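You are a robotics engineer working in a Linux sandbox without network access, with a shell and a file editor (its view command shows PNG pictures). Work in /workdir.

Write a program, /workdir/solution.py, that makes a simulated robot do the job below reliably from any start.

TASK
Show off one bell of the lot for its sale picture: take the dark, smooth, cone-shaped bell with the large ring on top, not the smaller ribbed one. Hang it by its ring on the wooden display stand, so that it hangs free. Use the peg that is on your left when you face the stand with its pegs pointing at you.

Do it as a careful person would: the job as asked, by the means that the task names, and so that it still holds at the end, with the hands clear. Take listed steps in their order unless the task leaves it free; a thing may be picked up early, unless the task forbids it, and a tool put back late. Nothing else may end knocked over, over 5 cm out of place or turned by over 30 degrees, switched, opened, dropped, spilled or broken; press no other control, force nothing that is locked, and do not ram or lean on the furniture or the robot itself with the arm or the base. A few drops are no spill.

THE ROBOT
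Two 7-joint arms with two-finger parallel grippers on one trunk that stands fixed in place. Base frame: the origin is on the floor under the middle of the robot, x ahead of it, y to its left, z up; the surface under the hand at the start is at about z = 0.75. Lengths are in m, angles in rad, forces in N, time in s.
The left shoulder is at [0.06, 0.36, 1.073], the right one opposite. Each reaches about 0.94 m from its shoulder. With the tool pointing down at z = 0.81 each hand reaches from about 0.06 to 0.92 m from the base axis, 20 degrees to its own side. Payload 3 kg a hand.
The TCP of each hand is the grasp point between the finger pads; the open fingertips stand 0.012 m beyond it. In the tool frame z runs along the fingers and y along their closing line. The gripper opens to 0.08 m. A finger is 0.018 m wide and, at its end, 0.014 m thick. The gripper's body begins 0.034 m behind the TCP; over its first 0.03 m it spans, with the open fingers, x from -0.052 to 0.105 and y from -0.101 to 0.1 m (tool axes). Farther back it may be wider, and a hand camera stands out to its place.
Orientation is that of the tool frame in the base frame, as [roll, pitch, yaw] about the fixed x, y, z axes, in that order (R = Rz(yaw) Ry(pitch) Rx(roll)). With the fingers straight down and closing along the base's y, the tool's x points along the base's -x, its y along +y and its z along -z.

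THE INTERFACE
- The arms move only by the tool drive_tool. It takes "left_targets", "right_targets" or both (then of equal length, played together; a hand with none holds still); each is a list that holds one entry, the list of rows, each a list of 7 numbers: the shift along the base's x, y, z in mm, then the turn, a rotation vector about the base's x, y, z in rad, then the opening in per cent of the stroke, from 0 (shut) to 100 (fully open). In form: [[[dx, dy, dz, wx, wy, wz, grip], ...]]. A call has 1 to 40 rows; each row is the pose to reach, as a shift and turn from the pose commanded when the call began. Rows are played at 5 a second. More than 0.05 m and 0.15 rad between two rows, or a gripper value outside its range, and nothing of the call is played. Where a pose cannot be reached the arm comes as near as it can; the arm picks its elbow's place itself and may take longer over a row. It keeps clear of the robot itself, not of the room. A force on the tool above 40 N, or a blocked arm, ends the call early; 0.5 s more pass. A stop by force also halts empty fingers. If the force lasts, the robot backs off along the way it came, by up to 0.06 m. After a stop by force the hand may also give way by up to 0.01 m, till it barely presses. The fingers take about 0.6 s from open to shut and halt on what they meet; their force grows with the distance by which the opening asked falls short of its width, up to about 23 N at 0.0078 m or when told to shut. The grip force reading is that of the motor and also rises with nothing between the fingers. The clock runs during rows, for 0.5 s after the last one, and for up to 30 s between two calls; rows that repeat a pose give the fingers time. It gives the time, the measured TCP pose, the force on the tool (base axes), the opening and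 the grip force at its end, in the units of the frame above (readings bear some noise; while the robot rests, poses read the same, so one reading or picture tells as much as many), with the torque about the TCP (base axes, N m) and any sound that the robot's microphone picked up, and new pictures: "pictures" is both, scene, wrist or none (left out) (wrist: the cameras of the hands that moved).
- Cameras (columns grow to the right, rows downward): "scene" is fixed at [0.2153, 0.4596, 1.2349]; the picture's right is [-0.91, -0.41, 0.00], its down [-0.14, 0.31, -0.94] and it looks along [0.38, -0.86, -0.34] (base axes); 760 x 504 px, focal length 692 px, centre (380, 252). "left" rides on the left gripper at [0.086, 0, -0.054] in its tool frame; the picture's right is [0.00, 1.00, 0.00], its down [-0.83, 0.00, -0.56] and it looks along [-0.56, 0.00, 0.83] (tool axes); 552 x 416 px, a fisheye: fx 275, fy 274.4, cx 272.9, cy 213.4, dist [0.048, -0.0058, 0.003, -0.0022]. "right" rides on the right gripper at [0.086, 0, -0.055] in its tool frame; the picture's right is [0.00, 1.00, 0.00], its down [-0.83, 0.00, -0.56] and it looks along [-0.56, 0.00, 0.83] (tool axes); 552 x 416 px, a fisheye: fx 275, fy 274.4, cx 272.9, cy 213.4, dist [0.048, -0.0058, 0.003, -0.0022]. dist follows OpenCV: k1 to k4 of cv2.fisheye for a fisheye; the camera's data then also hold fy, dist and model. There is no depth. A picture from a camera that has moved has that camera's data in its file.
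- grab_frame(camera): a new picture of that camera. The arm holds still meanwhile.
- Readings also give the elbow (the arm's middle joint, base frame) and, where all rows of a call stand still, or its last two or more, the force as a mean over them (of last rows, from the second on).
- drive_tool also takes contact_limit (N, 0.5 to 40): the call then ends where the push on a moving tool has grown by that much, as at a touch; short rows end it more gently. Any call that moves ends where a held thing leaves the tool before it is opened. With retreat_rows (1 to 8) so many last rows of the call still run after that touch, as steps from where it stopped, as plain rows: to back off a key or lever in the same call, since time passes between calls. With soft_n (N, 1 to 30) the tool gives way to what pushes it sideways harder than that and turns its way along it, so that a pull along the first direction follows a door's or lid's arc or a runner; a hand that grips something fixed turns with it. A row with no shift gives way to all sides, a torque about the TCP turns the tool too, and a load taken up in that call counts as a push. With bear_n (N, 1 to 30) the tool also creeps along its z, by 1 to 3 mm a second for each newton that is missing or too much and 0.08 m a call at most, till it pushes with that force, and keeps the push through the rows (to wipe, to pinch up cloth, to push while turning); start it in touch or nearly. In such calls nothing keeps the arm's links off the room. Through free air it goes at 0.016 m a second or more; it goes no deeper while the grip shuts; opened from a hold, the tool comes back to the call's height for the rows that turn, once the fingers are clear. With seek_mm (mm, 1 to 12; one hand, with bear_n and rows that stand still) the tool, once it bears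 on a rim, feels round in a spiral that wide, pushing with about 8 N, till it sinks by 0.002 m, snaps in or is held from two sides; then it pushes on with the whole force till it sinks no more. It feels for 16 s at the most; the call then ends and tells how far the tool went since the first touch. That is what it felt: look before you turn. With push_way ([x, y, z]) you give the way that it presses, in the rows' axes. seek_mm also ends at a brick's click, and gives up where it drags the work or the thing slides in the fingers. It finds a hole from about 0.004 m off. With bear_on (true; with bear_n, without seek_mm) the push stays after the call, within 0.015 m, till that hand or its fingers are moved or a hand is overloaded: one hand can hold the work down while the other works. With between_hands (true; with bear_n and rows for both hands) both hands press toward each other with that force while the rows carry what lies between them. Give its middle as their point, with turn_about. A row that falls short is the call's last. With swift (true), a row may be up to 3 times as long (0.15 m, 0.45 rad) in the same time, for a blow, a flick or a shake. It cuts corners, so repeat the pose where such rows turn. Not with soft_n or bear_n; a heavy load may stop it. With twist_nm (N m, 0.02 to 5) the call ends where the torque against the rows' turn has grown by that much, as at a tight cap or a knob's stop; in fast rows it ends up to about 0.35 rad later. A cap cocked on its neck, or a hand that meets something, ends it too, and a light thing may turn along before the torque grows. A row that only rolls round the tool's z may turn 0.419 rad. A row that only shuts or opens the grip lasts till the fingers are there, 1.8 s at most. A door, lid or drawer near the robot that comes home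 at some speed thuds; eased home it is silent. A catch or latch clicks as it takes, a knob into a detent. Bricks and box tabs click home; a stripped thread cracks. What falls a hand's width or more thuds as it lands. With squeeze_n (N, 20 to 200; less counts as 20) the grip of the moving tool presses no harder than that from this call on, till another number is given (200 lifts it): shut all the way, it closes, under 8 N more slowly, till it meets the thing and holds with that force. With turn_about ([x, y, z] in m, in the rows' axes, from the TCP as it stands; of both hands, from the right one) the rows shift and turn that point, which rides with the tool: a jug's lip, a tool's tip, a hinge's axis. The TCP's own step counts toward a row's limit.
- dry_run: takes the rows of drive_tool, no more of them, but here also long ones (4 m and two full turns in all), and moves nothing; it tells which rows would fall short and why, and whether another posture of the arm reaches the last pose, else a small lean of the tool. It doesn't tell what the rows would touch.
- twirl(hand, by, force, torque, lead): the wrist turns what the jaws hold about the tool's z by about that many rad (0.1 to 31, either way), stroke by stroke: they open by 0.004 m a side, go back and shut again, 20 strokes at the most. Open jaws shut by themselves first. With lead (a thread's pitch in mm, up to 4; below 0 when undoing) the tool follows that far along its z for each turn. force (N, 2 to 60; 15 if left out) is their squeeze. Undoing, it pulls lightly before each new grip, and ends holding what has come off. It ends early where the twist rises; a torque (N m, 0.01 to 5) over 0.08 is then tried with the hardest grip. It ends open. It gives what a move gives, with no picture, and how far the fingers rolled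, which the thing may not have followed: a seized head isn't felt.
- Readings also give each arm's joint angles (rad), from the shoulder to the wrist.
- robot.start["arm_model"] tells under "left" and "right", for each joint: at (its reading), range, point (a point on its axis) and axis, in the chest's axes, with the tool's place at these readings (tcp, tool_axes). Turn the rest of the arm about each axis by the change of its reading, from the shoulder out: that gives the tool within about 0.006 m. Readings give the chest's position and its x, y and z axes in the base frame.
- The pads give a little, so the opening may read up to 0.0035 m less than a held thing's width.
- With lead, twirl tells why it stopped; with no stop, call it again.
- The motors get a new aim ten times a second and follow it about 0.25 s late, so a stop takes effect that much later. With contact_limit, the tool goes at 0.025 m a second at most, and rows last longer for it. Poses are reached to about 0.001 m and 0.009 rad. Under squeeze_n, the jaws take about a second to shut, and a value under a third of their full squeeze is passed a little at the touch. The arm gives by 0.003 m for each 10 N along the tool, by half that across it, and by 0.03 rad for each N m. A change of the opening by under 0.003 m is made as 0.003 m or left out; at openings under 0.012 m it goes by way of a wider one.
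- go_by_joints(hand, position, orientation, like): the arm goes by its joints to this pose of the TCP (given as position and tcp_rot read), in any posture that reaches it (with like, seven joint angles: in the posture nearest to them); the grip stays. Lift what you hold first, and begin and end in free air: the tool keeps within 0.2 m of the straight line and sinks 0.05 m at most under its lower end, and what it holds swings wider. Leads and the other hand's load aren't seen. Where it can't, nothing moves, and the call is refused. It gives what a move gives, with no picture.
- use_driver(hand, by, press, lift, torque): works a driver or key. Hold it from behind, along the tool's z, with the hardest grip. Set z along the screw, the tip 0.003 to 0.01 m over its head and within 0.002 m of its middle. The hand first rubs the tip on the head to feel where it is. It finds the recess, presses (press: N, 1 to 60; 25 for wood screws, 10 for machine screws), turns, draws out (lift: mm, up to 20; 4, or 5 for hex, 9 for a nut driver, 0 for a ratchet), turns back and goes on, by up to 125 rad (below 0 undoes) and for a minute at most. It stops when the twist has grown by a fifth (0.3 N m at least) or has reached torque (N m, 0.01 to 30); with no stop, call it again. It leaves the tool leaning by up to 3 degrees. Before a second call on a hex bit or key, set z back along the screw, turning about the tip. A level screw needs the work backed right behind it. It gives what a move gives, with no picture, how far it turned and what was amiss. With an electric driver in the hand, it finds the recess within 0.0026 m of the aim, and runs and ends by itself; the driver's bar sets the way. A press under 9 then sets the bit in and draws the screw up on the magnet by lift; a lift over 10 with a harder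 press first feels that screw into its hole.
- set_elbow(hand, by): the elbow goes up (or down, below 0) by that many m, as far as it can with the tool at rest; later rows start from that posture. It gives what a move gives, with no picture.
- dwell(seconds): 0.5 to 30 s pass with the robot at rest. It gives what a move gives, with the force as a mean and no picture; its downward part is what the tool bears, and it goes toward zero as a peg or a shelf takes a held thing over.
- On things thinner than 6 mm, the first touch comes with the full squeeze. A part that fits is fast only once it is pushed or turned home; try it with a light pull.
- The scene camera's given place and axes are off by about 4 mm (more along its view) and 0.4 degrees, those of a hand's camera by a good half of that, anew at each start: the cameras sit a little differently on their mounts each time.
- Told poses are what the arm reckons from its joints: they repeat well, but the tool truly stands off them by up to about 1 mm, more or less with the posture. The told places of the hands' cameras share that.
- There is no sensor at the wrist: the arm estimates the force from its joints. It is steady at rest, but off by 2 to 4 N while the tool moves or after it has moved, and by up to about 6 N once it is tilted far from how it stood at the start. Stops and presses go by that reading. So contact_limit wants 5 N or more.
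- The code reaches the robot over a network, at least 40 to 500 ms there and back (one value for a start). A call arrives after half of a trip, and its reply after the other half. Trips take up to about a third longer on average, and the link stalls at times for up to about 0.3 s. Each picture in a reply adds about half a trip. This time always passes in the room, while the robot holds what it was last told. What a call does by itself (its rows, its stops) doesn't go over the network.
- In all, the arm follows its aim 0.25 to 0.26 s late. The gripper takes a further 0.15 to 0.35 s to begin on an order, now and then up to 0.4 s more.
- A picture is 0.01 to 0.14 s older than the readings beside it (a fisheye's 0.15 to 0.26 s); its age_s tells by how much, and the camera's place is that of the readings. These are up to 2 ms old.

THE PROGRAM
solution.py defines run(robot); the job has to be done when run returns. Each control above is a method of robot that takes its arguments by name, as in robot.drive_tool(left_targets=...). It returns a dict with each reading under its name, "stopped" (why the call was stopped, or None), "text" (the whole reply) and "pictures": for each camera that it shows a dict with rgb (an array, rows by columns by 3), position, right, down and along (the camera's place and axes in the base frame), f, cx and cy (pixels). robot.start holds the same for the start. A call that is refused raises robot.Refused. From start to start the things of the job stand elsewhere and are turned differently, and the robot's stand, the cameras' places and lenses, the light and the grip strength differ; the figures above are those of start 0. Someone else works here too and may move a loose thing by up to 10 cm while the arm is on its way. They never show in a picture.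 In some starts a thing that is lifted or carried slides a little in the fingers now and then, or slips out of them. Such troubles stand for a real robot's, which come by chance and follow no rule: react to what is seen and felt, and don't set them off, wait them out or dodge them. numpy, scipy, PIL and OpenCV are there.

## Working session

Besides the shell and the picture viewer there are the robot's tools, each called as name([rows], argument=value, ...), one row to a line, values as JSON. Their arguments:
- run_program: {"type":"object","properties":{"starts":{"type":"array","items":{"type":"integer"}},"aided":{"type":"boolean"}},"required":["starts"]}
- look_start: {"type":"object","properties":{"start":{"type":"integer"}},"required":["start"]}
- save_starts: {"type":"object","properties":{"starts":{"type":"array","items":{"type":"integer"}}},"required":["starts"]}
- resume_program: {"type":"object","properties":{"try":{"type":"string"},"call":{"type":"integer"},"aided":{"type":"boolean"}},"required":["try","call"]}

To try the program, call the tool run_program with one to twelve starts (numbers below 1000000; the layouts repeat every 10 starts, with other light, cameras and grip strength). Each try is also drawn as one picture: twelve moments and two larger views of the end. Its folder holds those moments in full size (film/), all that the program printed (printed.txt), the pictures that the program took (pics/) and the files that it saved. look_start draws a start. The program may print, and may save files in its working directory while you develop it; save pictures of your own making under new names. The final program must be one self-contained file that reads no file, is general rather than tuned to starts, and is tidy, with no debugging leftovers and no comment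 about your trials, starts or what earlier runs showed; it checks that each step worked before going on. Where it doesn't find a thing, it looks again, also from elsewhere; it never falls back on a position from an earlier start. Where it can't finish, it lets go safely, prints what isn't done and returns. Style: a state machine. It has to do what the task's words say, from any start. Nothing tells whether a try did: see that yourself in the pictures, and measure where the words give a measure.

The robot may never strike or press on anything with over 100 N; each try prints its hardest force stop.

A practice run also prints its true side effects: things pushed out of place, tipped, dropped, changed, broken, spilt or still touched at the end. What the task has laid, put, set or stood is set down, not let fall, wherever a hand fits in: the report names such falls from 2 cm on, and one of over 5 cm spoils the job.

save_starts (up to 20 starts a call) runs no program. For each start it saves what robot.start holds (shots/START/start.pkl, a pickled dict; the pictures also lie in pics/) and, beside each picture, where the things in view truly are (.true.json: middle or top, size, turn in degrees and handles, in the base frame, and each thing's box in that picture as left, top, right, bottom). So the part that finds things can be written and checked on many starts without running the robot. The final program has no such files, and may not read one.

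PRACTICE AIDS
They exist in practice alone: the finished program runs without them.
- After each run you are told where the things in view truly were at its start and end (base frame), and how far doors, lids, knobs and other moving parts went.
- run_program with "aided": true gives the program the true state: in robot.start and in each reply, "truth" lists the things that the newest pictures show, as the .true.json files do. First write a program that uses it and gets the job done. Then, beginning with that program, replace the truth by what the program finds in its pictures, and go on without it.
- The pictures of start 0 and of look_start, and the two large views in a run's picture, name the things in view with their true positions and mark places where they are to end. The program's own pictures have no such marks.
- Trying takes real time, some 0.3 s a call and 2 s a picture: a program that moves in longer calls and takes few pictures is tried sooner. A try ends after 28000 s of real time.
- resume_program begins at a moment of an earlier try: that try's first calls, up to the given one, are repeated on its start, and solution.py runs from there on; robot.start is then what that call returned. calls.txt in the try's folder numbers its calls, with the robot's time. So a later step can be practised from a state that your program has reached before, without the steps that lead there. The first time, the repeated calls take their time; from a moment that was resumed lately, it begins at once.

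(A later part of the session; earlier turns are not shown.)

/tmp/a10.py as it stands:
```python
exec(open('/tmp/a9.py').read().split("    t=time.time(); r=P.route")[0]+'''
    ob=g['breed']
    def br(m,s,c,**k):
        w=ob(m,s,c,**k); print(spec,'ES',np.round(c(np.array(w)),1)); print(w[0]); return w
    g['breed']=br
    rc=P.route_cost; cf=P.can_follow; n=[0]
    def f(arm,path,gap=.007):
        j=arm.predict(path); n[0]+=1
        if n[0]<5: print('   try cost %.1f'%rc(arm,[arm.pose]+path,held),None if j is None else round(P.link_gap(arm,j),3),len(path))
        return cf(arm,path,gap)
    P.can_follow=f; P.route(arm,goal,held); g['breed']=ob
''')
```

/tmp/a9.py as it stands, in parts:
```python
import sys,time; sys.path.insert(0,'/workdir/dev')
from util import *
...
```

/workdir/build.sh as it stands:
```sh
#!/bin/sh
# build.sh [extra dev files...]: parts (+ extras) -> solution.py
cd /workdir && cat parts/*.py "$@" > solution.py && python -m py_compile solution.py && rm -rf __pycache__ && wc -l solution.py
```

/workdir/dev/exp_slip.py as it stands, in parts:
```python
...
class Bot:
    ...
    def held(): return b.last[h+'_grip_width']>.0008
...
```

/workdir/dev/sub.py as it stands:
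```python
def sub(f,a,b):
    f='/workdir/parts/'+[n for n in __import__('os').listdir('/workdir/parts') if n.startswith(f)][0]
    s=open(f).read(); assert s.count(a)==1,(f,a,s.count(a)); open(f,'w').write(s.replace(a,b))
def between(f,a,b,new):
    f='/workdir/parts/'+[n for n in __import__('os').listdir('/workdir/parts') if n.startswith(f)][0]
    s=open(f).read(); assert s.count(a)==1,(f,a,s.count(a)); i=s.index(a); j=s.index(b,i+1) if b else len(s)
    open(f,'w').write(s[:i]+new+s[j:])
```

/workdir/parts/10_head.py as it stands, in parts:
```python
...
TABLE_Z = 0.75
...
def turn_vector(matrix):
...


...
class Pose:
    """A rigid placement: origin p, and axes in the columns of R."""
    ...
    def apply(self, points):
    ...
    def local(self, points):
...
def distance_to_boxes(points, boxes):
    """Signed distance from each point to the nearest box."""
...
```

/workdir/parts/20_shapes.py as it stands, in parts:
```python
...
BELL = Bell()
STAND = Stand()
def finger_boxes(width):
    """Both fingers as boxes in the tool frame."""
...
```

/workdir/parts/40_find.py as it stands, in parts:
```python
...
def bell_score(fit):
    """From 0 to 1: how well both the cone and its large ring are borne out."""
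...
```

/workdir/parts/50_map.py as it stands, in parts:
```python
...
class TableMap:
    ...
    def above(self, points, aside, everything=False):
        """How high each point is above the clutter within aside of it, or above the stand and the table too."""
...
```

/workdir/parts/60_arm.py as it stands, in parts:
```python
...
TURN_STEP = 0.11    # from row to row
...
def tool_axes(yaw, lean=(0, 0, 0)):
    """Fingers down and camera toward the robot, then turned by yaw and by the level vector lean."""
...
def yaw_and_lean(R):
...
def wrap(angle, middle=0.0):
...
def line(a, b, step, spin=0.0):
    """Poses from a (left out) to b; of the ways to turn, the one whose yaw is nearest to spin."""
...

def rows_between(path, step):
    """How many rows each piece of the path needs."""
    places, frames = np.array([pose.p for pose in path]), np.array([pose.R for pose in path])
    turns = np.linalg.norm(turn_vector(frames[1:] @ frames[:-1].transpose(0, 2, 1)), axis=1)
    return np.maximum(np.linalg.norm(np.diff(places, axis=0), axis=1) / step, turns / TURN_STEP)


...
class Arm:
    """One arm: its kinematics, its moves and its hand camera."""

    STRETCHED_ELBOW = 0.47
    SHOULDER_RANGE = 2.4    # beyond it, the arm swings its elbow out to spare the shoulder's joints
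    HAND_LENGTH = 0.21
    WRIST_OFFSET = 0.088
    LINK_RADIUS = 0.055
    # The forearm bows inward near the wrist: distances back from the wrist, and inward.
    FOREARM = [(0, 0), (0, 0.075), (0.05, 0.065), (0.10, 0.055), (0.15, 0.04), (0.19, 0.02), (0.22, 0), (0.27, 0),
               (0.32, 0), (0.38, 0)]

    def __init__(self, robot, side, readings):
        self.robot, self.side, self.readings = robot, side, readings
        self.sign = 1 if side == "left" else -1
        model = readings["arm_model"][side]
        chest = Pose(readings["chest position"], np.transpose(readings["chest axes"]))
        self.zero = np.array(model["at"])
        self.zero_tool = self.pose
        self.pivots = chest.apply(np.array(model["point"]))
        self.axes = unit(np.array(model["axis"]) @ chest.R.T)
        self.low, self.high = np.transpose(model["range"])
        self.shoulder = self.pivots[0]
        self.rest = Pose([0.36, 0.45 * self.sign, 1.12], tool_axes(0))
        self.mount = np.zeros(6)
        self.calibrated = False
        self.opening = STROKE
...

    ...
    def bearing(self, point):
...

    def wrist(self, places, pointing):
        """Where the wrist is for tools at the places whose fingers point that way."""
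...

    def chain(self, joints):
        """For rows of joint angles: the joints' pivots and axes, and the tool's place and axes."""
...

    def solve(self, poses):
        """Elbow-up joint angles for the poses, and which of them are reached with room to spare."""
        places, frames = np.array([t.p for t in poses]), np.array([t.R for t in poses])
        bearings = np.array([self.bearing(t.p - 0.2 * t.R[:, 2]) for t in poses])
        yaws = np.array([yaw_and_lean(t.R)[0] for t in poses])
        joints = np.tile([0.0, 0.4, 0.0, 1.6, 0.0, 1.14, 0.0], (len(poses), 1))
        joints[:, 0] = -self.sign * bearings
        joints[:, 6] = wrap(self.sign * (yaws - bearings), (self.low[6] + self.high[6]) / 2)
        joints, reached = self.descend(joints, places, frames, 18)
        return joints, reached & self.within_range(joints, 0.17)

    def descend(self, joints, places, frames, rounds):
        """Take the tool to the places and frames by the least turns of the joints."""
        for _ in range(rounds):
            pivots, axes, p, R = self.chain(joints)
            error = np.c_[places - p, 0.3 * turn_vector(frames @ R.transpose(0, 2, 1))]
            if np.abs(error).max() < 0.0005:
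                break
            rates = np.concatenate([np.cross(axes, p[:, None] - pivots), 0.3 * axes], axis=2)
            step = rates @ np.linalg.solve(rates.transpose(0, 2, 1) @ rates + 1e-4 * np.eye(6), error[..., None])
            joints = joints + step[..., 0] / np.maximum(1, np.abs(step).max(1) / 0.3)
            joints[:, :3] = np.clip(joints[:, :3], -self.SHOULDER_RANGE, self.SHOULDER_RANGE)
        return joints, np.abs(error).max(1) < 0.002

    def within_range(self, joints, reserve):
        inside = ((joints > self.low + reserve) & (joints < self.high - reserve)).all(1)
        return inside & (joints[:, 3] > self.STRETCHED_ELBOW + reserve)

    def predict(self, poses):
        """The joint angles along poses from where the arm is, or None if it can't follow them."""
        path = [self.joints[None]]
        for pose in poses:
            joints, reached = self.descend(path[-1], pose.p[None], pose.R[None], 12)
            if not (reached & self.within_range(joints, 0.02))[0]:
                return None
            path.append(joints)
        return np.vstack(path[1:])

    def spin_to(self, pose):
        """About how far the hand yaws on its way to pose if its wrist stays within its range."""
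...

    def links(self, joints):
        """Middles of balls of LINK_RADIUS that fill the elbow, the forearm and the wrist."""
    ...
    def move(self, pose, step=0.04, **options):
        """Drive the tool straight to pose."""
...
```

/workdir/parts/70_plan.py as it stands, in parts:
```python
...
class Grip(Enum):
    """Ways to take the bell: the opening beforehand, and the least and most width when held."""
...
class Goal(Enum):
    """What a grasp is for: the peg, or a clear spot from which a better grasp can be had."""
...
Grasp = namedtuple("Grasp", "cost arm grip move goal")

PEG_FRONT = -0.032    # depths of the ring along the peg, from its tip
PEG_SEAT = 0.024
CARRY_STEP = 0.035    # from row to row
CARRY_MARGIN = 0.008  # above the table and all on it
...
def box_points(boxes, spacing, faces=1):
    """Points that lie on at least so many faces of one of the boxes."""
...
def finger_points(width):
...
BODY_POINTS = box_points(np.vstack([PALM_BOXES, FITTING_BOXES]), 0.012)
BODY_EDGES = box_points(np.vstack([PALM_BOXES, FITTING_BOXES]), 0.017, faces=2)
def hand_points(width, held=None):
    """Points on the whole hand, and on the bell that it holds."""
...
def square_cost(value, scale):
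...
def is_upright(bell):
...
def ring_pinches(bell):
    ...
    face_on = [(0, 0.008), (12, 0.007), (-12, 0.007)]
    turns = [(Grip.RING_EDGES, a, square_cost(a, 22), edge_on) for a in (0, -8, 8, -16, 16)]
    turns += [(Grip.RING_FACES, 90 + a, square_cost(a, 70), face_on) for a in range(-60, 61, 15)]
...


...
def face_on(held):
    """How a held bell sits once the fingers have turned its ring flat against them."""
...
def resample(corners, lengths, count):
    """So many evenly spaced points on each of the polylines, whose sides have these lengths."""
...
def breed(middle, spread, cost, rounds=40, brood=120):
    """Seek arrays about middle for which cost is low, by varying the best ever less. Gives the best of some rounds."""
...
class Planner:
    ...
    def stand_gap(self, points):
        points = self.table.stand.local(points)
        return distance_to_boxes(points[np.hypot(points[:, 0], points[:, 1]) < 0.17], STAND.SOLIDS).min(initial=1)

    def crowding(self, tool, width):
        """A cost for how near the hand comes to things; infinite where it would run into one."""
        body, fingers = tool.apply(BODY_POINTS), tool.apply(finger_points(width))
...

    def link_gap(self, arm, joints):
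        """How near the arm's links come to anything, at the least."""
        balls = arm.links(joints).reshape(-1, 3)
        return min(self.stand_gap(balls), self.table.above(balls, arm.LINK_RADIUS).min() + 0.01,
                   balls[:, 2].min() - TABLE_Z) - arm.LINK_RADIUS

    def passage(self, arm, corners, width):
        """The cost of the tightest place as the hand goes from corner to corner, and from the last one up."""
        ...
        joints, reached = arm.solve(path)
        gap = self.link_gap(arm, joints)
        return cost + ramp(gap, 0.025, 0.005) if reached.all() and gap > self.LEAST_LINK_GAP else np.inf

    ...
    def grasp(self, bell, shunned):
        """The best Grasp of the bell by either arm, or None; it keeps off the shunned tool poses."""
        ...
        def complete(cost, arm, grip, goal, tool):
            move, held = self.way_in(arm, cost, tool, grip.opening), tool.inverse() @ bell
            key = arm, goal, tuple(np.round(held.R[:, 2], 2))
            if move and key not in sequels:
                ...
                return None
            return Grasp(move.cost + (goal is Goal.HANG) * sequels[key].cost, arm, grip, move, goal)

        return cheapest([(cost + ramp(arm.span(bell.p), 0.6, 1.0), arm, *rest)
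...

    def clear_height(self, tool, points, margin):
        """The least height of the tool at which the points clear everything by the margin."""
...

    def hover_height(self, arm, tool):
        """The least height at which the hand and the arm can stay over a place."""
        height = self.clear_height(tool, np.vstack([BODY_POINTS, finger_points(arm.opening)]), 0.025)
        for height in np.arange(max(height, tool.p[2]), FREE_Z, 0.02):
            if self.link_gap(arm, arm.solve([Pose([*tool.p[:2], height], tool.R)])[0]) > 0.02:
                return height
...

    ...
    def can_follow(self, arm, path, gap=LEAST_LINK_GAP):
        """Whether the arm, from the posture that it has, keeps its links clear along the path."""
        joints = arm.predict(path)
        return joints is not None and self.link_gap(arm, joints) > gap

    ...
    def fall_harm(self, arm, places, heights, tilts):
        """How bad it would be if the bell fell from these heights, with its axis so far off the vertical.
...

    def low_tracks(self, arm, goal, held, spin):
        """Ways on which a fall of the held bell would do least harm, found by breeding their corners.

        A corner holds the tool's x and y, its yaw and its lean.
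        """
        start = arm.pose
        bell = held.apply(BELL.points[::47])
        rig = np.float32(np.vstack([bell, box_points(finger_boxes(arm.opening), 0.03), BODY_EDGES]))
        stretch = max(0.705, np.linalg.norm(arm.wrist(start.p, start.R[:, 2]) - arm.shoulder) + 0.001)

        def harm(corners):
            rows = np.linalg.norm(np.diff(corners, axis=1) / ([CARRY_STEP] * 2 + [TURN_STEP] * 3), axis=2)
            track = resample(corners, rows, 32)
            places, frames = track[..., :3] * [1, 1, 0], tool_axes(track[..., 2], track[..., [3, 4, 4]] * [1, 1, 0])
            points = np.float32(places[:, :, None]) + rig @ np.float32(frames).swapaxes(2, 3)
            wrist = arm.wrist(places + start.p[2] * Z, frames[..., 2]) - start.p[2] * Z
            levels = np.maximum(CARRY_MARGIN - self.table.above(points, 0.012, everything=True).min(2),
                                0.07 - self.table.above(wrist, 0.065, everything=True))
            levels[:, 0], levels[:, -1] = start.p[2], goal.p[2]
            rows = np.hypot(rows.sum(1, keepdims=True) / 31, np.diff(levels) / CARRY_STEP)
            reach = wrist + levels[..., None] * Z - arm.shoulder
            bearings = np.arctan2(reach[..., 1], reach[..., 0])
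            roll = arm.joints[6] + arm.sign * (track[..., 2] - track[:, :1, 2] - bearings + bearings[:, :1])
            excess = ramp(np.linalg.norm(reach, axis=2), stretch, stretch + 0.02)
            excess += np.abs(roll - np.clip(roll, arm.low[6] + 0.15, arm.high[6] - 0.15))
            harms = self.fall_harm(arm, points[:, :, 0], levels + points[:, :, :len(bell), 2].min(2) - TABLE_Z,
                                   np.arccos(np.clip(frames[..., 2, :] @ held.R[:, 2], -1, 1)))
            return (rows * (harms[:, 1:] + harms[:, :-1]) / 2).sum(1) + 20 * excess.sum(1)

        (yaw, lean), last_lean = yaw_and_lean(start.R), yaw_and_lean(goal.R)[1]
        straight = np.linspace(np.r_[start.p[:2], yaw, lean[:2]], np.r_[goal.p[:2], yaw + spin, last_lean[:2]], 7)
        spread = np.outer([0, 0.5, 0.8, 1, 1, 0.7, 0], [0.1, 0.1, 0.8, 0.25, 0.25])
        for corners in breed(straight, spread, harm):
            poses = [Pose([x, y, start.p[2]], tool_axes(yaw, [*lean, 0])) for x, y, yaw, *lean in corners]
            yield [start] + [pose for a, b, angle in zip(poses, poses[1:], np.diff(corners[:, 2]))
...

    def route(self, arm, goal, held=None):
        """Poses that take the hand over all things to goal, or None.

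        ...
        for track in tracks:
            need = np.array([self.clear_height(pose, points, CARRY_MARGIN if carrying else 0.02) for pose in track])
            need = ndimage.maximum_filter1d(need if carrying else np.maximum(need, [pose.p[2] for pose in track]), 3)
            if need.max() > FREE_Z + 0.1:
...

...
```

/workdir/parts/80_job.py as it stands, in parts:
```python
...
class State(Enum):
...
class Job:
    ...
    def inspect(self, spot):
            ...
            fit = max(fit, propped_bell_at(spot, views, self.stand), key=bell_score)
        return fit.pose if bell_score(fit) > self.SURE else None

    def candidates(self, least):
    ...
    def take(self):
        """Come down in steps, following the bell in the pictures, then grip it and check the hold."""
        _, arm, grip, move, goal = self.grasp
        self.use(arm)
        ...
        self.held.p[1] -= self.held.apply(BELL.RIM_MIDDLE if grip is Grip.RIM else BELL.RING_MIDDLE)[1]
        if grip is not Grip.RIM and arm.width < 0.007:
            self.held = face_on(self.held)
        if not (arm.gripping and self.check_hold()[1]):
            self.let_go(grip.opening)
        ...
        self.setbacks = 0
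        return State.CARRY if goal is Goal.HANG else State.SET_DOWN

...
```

```bash
cd /workdir && python - <<'E'
import sys; sys.path.insert(0,'/workdir/dev')
from sub import *
between('60','    def wrist(','    def chain(','')
sub('60',"    HAND_LENGTH = 0.21\n    WRIST_OFFSET = 0.088\n","")
between('60','    def solve(','    def spin_to(','''    def solve(self, poses):
        """Elbow-up joint angles for the poses, and which of them are reached with room to spare."""
        bearings = np.array([self.bearing(t.p - 0.2 * t.R[:, 2]) for t in poses])
        yaws = np.array([yaw_and_lean(t.R)[0] for t in poses])
        joints = np.tile([0.0, 0.4, 0.0, 1.6, 0.0, 1.14, 0.0], (len(poses), 1))
        joints[:, 0] = -self.sign * bearings
        joints[:, 6] = wrap(self.sign * (yaws - bearings), (self.low[6] + self.high[6]) / 2)
        joints, miss = self.descend(joints, *places_and_frames(poses), 18)
        return joints, (miss < 0.001) & (self.overrun(joints, 0.12) == 0)

    def descend(self, joints, places, frames, rounds):
        """Take the tool to the places and frames by the least turns of the joints. Tells how far it stays off."""
        for count in itertools.count():
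            pivots, axes, p, R = self.chain(joints)
            error = np.c_[places - p, 0.3 * turn_vector(frames @ R.transpose(0, 2, 1))]
            if count == rounds or np.abs(error).max() < 0.0005:
                return joints, np.abs(error).max(1)
            rates = np.concatenate([np.cross(axes, p[:, None] - pivots), 0.3 * axes], axis=2)
            step = rates @ np.linalg.solve(rates.transpose(0, 2, 1) @ rates + 1e-4 * np.eye(6), error[..., None])
            joints = joints + step[..., 0] / np.maximum(1, np.abs(step).max(1) / 0.4)
            joints[:, :3] = np.clip(joints[:, :3], -self.SHOULDER_RANGE, self.SHOULDER_RANGE)

    def overrun(self, joints, reserve):
        """By how much the joints come nearer to the ends of their ranges than reserve."""
        return np.abs(joints - np.clip(joints, self.low + reserve, self.high - reserve)).sum(-1)

    def predict(self, places, frames, rounds):
        """The joint angles along each of some paths from where the arm is, and how far each path overtaxes it."""
        path, strain = [np.tile(self.joints, (len(places), 1))], 0
        for k in range(places.shape[1]):
            joints, miss = self.descend(path[-1], places[:, k], frames[:, k], rounds)
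            strain = strain + 30 * np.maximum(0, miss - 0.002) + self.overrun(joints, 0.03)
            path.append(joints)
        return np.stack(path[1:], 1), strain

''')
sub('60','''        self.low, self.high = np.transpose(model["range"])
''','''        self.low, self.high = np.transpose(model["range"])
        self.low[3] = self.STRETCHED_ELBOW
''')
sub('60','''def rows_between(path, step):
    """How many rows each piece of the path needs."""
    places, frames = np.array([pose.p for pose in path]), np.array([pose.R for pose in path])
''','''def places_and_frames(poses):
    return np.array([pose.p for pose in poses]), np.array([pose.R for pose in poses])


def rows_between(path, step):
    """How many rows each piece of the path needs."""
    places, frames = places_and_frames(path)
''')
sub('70','''        points = self.table.stand.local(points)
        return distance_to_boxes(points[np.hypot(points[:, 0], points[:, 1]) < 0.17], STAND.SOLIDS).min(initial=1)
''','''        points = self.table.stand.local(points)
        gaps, near = np.ones(points.shape[:-1]), np.hypot(points[..., 0], points[..., 1]) < 0.17
        gaps[near] = distance_to_boxes(points[near], STAND.SOLIDS)
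        return gaps.min(-1)
''')
between('70','    def link_gap(','    def passage(','''    def link_gap(self, arm, joints):
        """How near the arm's links come to anything in each of these postures."""
        balls = arm.links(joints.reshape(-1, 7))
        below = np.minimum(self.table.above(balls, arm.LINK_RADIUS) + 0.01, balls[..., 2] - TABLE_Z).min(1)
        return np.minimum(self.stand_gap(balls), below).reshape(joints.shape[:-1]) - arm.LINK_RADIUS

''')
sub('70',"gap = self.link_gap(arm, joints)\n","gap = self.link_gap(arm, joints).min()\n")
sub('70',"tool.R)])[0]) > 0.02","tool.R)])[0]).min() > 0.02")
sub('70','''        joints = arm.predict(path)
        return joints is not None and self.link_gap(arm, joints) > gap''','''        places, frames = places_and_frames(path)
        joints, strain = arm.predict(places[None], frames[None], 12)
        return strain[0] == 0 and self.link_gap(arm, joints).min() > gap''')
between('70','    def low_tracks(','    def route(','''    def low_tracks(self, arm, goal, held, spin):
        """Ways on which a fall of the held bell would do least harm, found by breeding their corners.

        A corner holds the tool's place, its yaw and its lean.
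        """
        start = arm.pose
        bell = held.apply(BELL.points[::47])
        rig = np.float32(np.vstack([bell, box_points(finger_boxes(arm.opening), 0.03), BODY_EDGES]))

        def harm(corners):
            rows = np.linalg.norm(np.diff(corners, axis=1) / np.repeat([CARRY_STEP, TURN_STEP], 3), axis=2)
            track = resample(corners, rows, 61)
            places, frames = track[..., :3], tool_axes(track[..., 3], track[..., [4, 5, 5]] * [1, 1, 0])
            points = np.float32(places[:, :, None]) + rig @ np.float32(frames).swapaxes(2, 3)
            lift = np.maximum(0, CARRY_MARGIN - self.table.above(points, 0.012, everything=True).min(2))
            lift[:, [0, -1]] = 0
            places[..., 2] += lift
            rows = np.hypot(rows.sum(1, keepdims=True) / 60, np.diff(lift) / CARRY_STEP)
            harms = self.fall_harm(arm, points[:, :, 0], lift + points[:, :, :len(bell), 2].min(2) - TABLE_Z,
                                   np.arccos(np.clip(frames[..., 2, :] @ held.R[:, 2], -1, 1)))
            joints, strain = arm.predict(places[:, 3::3], frames[:, 3::3], 2)
            strain += 10 * np.maximum(0, 0.02 - self.link_gap(arm, joints)).sum(1)
            return (rows * (harms[:, 1:] + harms[:, :-1]) / 2).sum(1) + 20 * strain

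        (yaw, lean), last_lean = yaw_and_lean(start.R), yaw_and_lean(goal.R)[1]
        straight = np.linspace(np.r_[start.p, yaw, lean[:2]], np.r_[goal.p, yaw + spin, last_lean[:2]], 7)
        straight[1:-1, 2] = start.p[2]
        spread = np.outer([0, 0.5, 0.8, 1, 1, 0.7, 0], [0.1, 0.1, 0.02, 0.8, 0.25, 0.25])
        for corners in breed(straight, spread, harm):
            poses = [Pose(corner[:3], tool_axes(corner[3], [*corner[4:], 0])) for corner in corners]
            yield [start] + [pose for a, b, angle in zip(poses, poses[1:], np.diff(corners[:, 3]))
                             for pose in line(a, b, 0.012, angle)]

''')
sub('70',"ndimage.maximum_filter1d(need if carrying else np.maximum(need, [pose.p[2] for pose in track]), 3)","np.maximum(ndimage.maximum_filter1d(need, 3), [pose.p[2] for pose in track])")
E
sed -i 's/j=arm.predict(path); n\[0\]+=1/pl,fr=places_and_frames(path); j,st=arm.predict(pl[None],fr[None],12); n[0]+=1/; s/None if j is None else round(P.link_gap(arm,j),3)/st,round(P.link_gap(arm,j).min(),3)/; s/; print(w\[0\])//' /tmp/a10.py
time python /tmp/a10.py 017_start11:36:48 017_start3:33:53 017_start14:102:128 017_start3:68:96 015_start6:36:49 017_start12:35:49
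```

```text
017_start11:36:48 ES [16.2 16.5 16.9 17.7 18.7 19.6 22.1 23.8 28.9 32.6]
   try cost 22.9 [0.] 0.012 41
017_start3:33:53 ES [14.4 14.8 15.2 15.8 16.1 17.8 19.  23.8 28.1 46.1]
   try cost 13.3 [0.] 0.01 40
017_start14:102:128 ES [21.8 22.2 22.8 24.3 29.  34.1 37.4 39.  42.3 44.6]
   try cost 19.4 [0.] -0.063 46
   try cost 19.7 [0.] -0.063 48
   try cost 19.7 [0.] -0.063 46
   try cost 21.4 [0.] -0.063 45
017_start3:68:96 ES [20.9 21.  21.1 21.2 22.  22.8 23.4 24.1 25.2 25.2]
   try cost 30.8 [0.] 0.028 25
015_start6:36:49 ES [13.2 13.3 13.6 14.1 14.9 16.  19.  21.2 22.7 26.9]
   try cost 13.4 [0.] 0.116 33
017_start12:35:49 ES [11.7 11.8 12.  12.2 12.5 13.1 14.1 15.1 16.  17.1]
   try cost 10.8 [0.] 0.022 46
real	0m27.040s
user	0m25.067s
sys	0m2.042s
```

```bash
cd /workdir && sed -i 's/round(P.link_gap(arm,j).min(),3)/round(P.link_gap(arm,j).min(),3),P.link_gap(arm,j).argmin(),np.round(path[P.link_gap(arm,j).argmin()].p,2)/' /tmp/a10.py && python /tmp/a10.py 017_start14:102:128 && python /tmp/a9.py 017_start11:36:48 017_start3:33:53 017_start3:68:96 015_start6:36:49 017_start12:35:49
```

```text
017_start14:102:128 ES [21.8 22.2 22.8 24.3 29.  34.1 37.4 39.  42.3 44.6]
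   try cost 19.4 [0.] -0.063 0 [0.91 0.13 0.81] 46
   try cost 19.7 [0.] -0.063 0 [0.91 0.13 0.81] 48
   try cost 19.7 [0.] -0.063 0 [0.91 0.13 0.81] 46
   try cost 21.4 [0.] -0.063 0 [0.91 0.13 0.81] 45
017_start11:36:48 3.3s 41 cost 22.9 9 9 10 10 10 9 9 12 19 24 21 8 8 8 8 8 8 8 8 8 8 8 8 8 8 8 8 8 8 16 23 51 80 106 127 127 162 196 197 165 154 tilt 25
017_start3:33:53 3.3s 40 cost 13.3 18 20 27 23 11 13 14 15 15 17 18 12 8 8 8 8 8 8 8 8 8 8 8 8 8 8 8 8 8 8 8 8 8 34 65 92 113 118 149 154 tilt 28
017_start3:68:96 3.2s 25 cost 30.8 41 82 93 93 60 38 40 41 33 8 8 8 8 8 8 8 8 8 8 8 8 8 9 12 17 tilt 108
015_start6:36:49 3.3s 33 cost 13.4 34 68 66 50 16 8 9 8 8 8 8 8 8 8 8 8 8 8 8 8 8 8 8 8 8 9 16 20 52 84 115 147 156 tilt 16
017_start12:35:49 3.6s 46 cost 10.8 8 8 8 8 8 8 8 8 8 8 8 8 8 8 8 8 8 8 8 8 8 8 22 23 14 8 8 8 8 8 8 8 8 8 8 8 8 8 8 8 8 38 74 106 140 156 tilt 16
```

View /tmp/a.png

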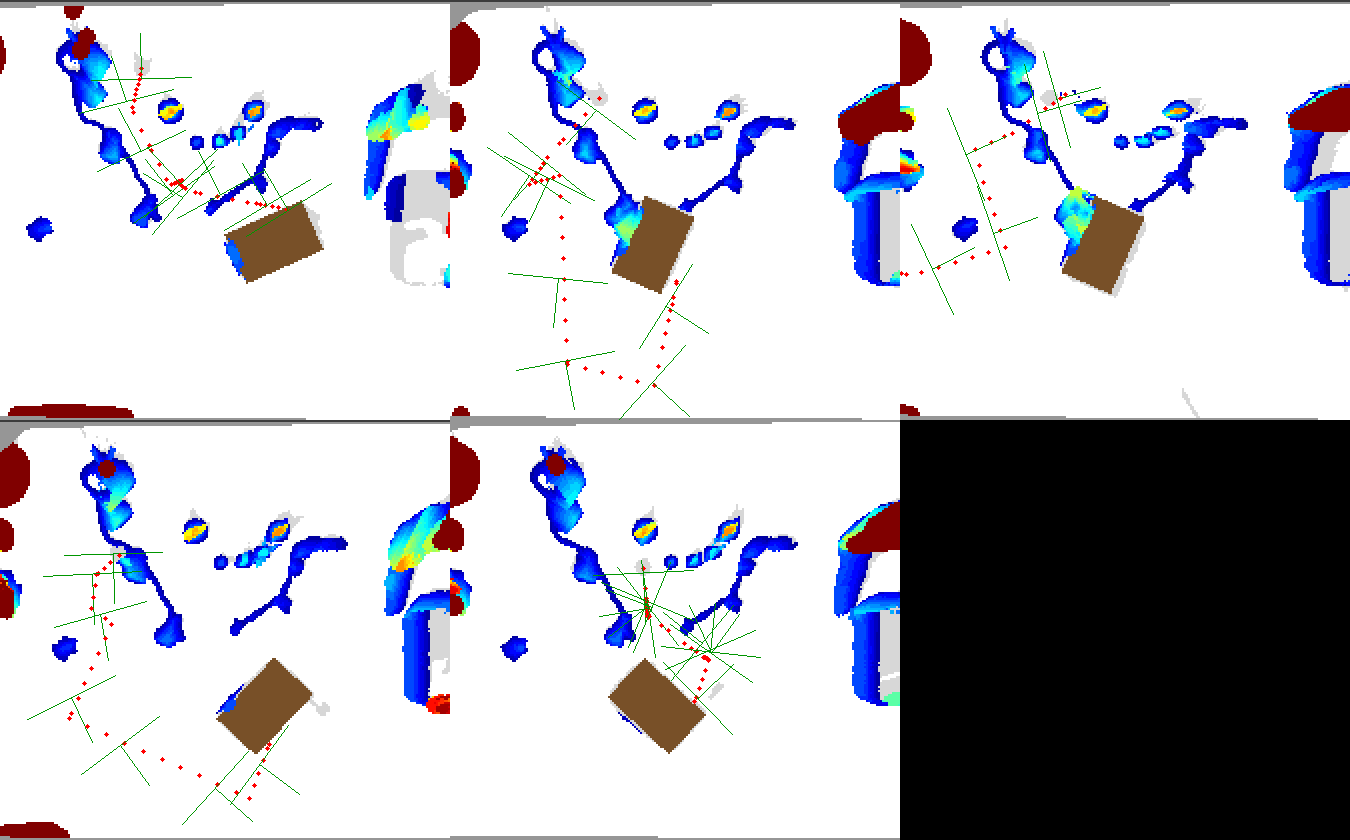

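```bash
cd /workdir && python - <<'E'
import sys; sys.path.insert(0,'/workdir/dev')
from sub import *
sub('70',"PEG_FRONT = -0.032 ","PEG_FRONT = -0.036 ")
sub('70','''        return strain[0] == 0 and self.link_gap(arm, joints).min() > gap''',
'''        least = min(gap, self.link_gap(arm, arm.joints) - 0.002)
        return strain[0] == 0 and self.link_gap(arm, joints).min() > least''')
between('70','    def clear_height(','    def hover_height(','''    def clear_height(self, tool, points, margin, aside):
        """The least height of the tool at which the points clear all within aside of them by the margin."""
        return tool.p[2] + margin - self.table.above(tool.apply(points), aside, everything=True).min()

''')
sub('70',"self.clear_height(tool, np.vstack([BODY_POINTS, finger_points(arm.opening)]), 0.025)","self.clear_height(tool, hand_points(arm.opening), 0.025, 0.02)")
sub('70','''            need = np.array([self.clear_height(pose, points, CARRY_MARGIN if carrying else 0.02) for pose in track])
''','''            margins = [(CARRY_MARGIN, min(0.004 * k, 0.008)) if carrying else (0.02, 0.016) for k in range(len(track))]
            need = [self.clear_height(pose, points, *margin) for pose, margin in zip(track, margins)]
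''')
sub('70','''            lift = np.maximum(0, CARRY_MARGIN - self.table.above(points, 0.012, everything=True).min(2))
''','''            clear = np.hstack([self.table.above(points[:, :3], 0.004, everything=True).min(2),
                               self.table.above(points[:, 3:], 0.012, everything=True).min(2)])
            lift = np.maximum(0, CARRY_MARGIN - clear)
''')
sub('70','''            return Grasp(move.cost + (goal is Goal.HANG) * sequels[key].cost, arm, grip, move, goal)
''','''            roll = np.ptp(arm.solve([tool, sequels[key].tool])[0][:, 6])
            return Grasp(move.cost + (goal is Goal.HANG) * (sequels[key].cost + 0.1 * roll), arm, grip, move, goal)
''')
sub('70',"""key = arm, goal, tuple(np.round(held.R[:, 2], 2))""","""key = arm, goal, tuple(np.round(held.R[:, 2], 2))""")
sub('70',"square_cost(a, 22), edge_on)","square_cost(a, 16), edge_on)")
sub('80','''        if grip is not Grip.RIM and arm.width < 0.007:
            self.held = face_on(self.held)
''','''        if grip is not Grip.RIM and arm.width < Grip.RING_EDGES.least:
            self.held = face_on(self.held)
            self.grasp = self.grasp._replace(grip=Grip.RING_FACES, goal=Goal.STAND)
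''')
sub('80',"return State.CARRY if goal is Goal.HANG else State.SET_DOWN","return State.CARRY if self.grasp.goal is Goal.HANG else State.SET_DOWN")
sub('80',"_, arm, grip, move, goal = self.grasp","_, arm, grip, move, _ = self.grasp")
sub('80','''        return fit.pose if bell_score(fit) > self.SURE else None
''','''        # Seen from the side the cone will do, for the ring may lie on something dark.
        sure = bell_score(fit) > self.SURE or not is_upright(fit.pose) and fit.support[BELL.CONE] > 0.78
        return fit.pose if sure else None
''')
E
./build.sh dev/hooks.py dev/trace.py; python /tmp/a9.py 017_start11:36:48 017_start3:33:53 017_start14:102:128 017_start3:68:96 015_start6:36:49
```

```text
1902 solution.py
017_start11:36:48 3.6s 24 cost 21.6 9 9 12 16 22 22 14 10 8 8 8 8 8 9 19 42 66 95 125 126 162 196 196 155 tilt 23
017_start3:33:53 4.0s 31 cost 12.1 18 20 25 18 25 24 21 18 15 8 8 8 8 8 8 8 8 8 8 8 8 8 8 8 8 34 61 88 115 142 154 tilt 24
017_start14:102:128 4.4s 47 cost 20.6 9 28 39 39 30 25 21 24 18 26 25 23 12 8 8 8 8 8 8 8 8 8 8 8 8 8 8 8 8 9 9 8 8 8 8 8 8 8 8 8 8 8 38 74 110 146 156 tilt 37
017_start3:68:96 3.9s 24 cost 20.0 34 46 52 52 39 39 41 41 29 27 9 8 8 8 8 9 9 8 8 8 8 8 13 17 tilt 121
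015_start6:36:49 3.8s 42 cost 13.9 31 63 60 27 11 10 8 8 8 8 8 8 8 8 8 8 8 8 8 8 8 8 8 8 8 8 8 8 8 8 8 8 8 8 8 8 12 46 79 113 147 156 tilt 12
```

```bash
cd /workdir && wc -l parts/*.py && cat build.sh && ls runs | tail -8 && cat dev/sl.sh
```

```text
   98 parts/10_head.py
  145 parts/20_shapes.py
  172 parts/30_view.py
  168 parts/40_find.py
   94 parts/50_map.py
  244 parts/60_arm.py
  434 parts/70_plan.py
  470 parts/80_job.py
 1825 total
#!/bin/sh
# build.sh [extra dev files...]: parts (+ extras) -> solution.py
cd /workdir && cat parts/*.py "$@" > solution.py && python -m py_compile solution.py && rm -rf __pycache__ && wc -l solution.py
015_start6
016_start0
017_start11
017_start12
017_start13
017_start14
017_start15
017_start3
#!/bin/sh
# short log
for d in "$@"; do echo "== $d"; grep -v -e "check_hold good=True" -e "plan ==>" -e "search ==> PLAN" -e "survey ==>" -e "carry ==> THREAD" -e "release ==>" -e "peg moved" $d/log.txt | sed -e 's/ (\([0-9.]*\)s)$//' -e 's/; the commanded pose is now the measured one//' | cut -c1-190; done
```

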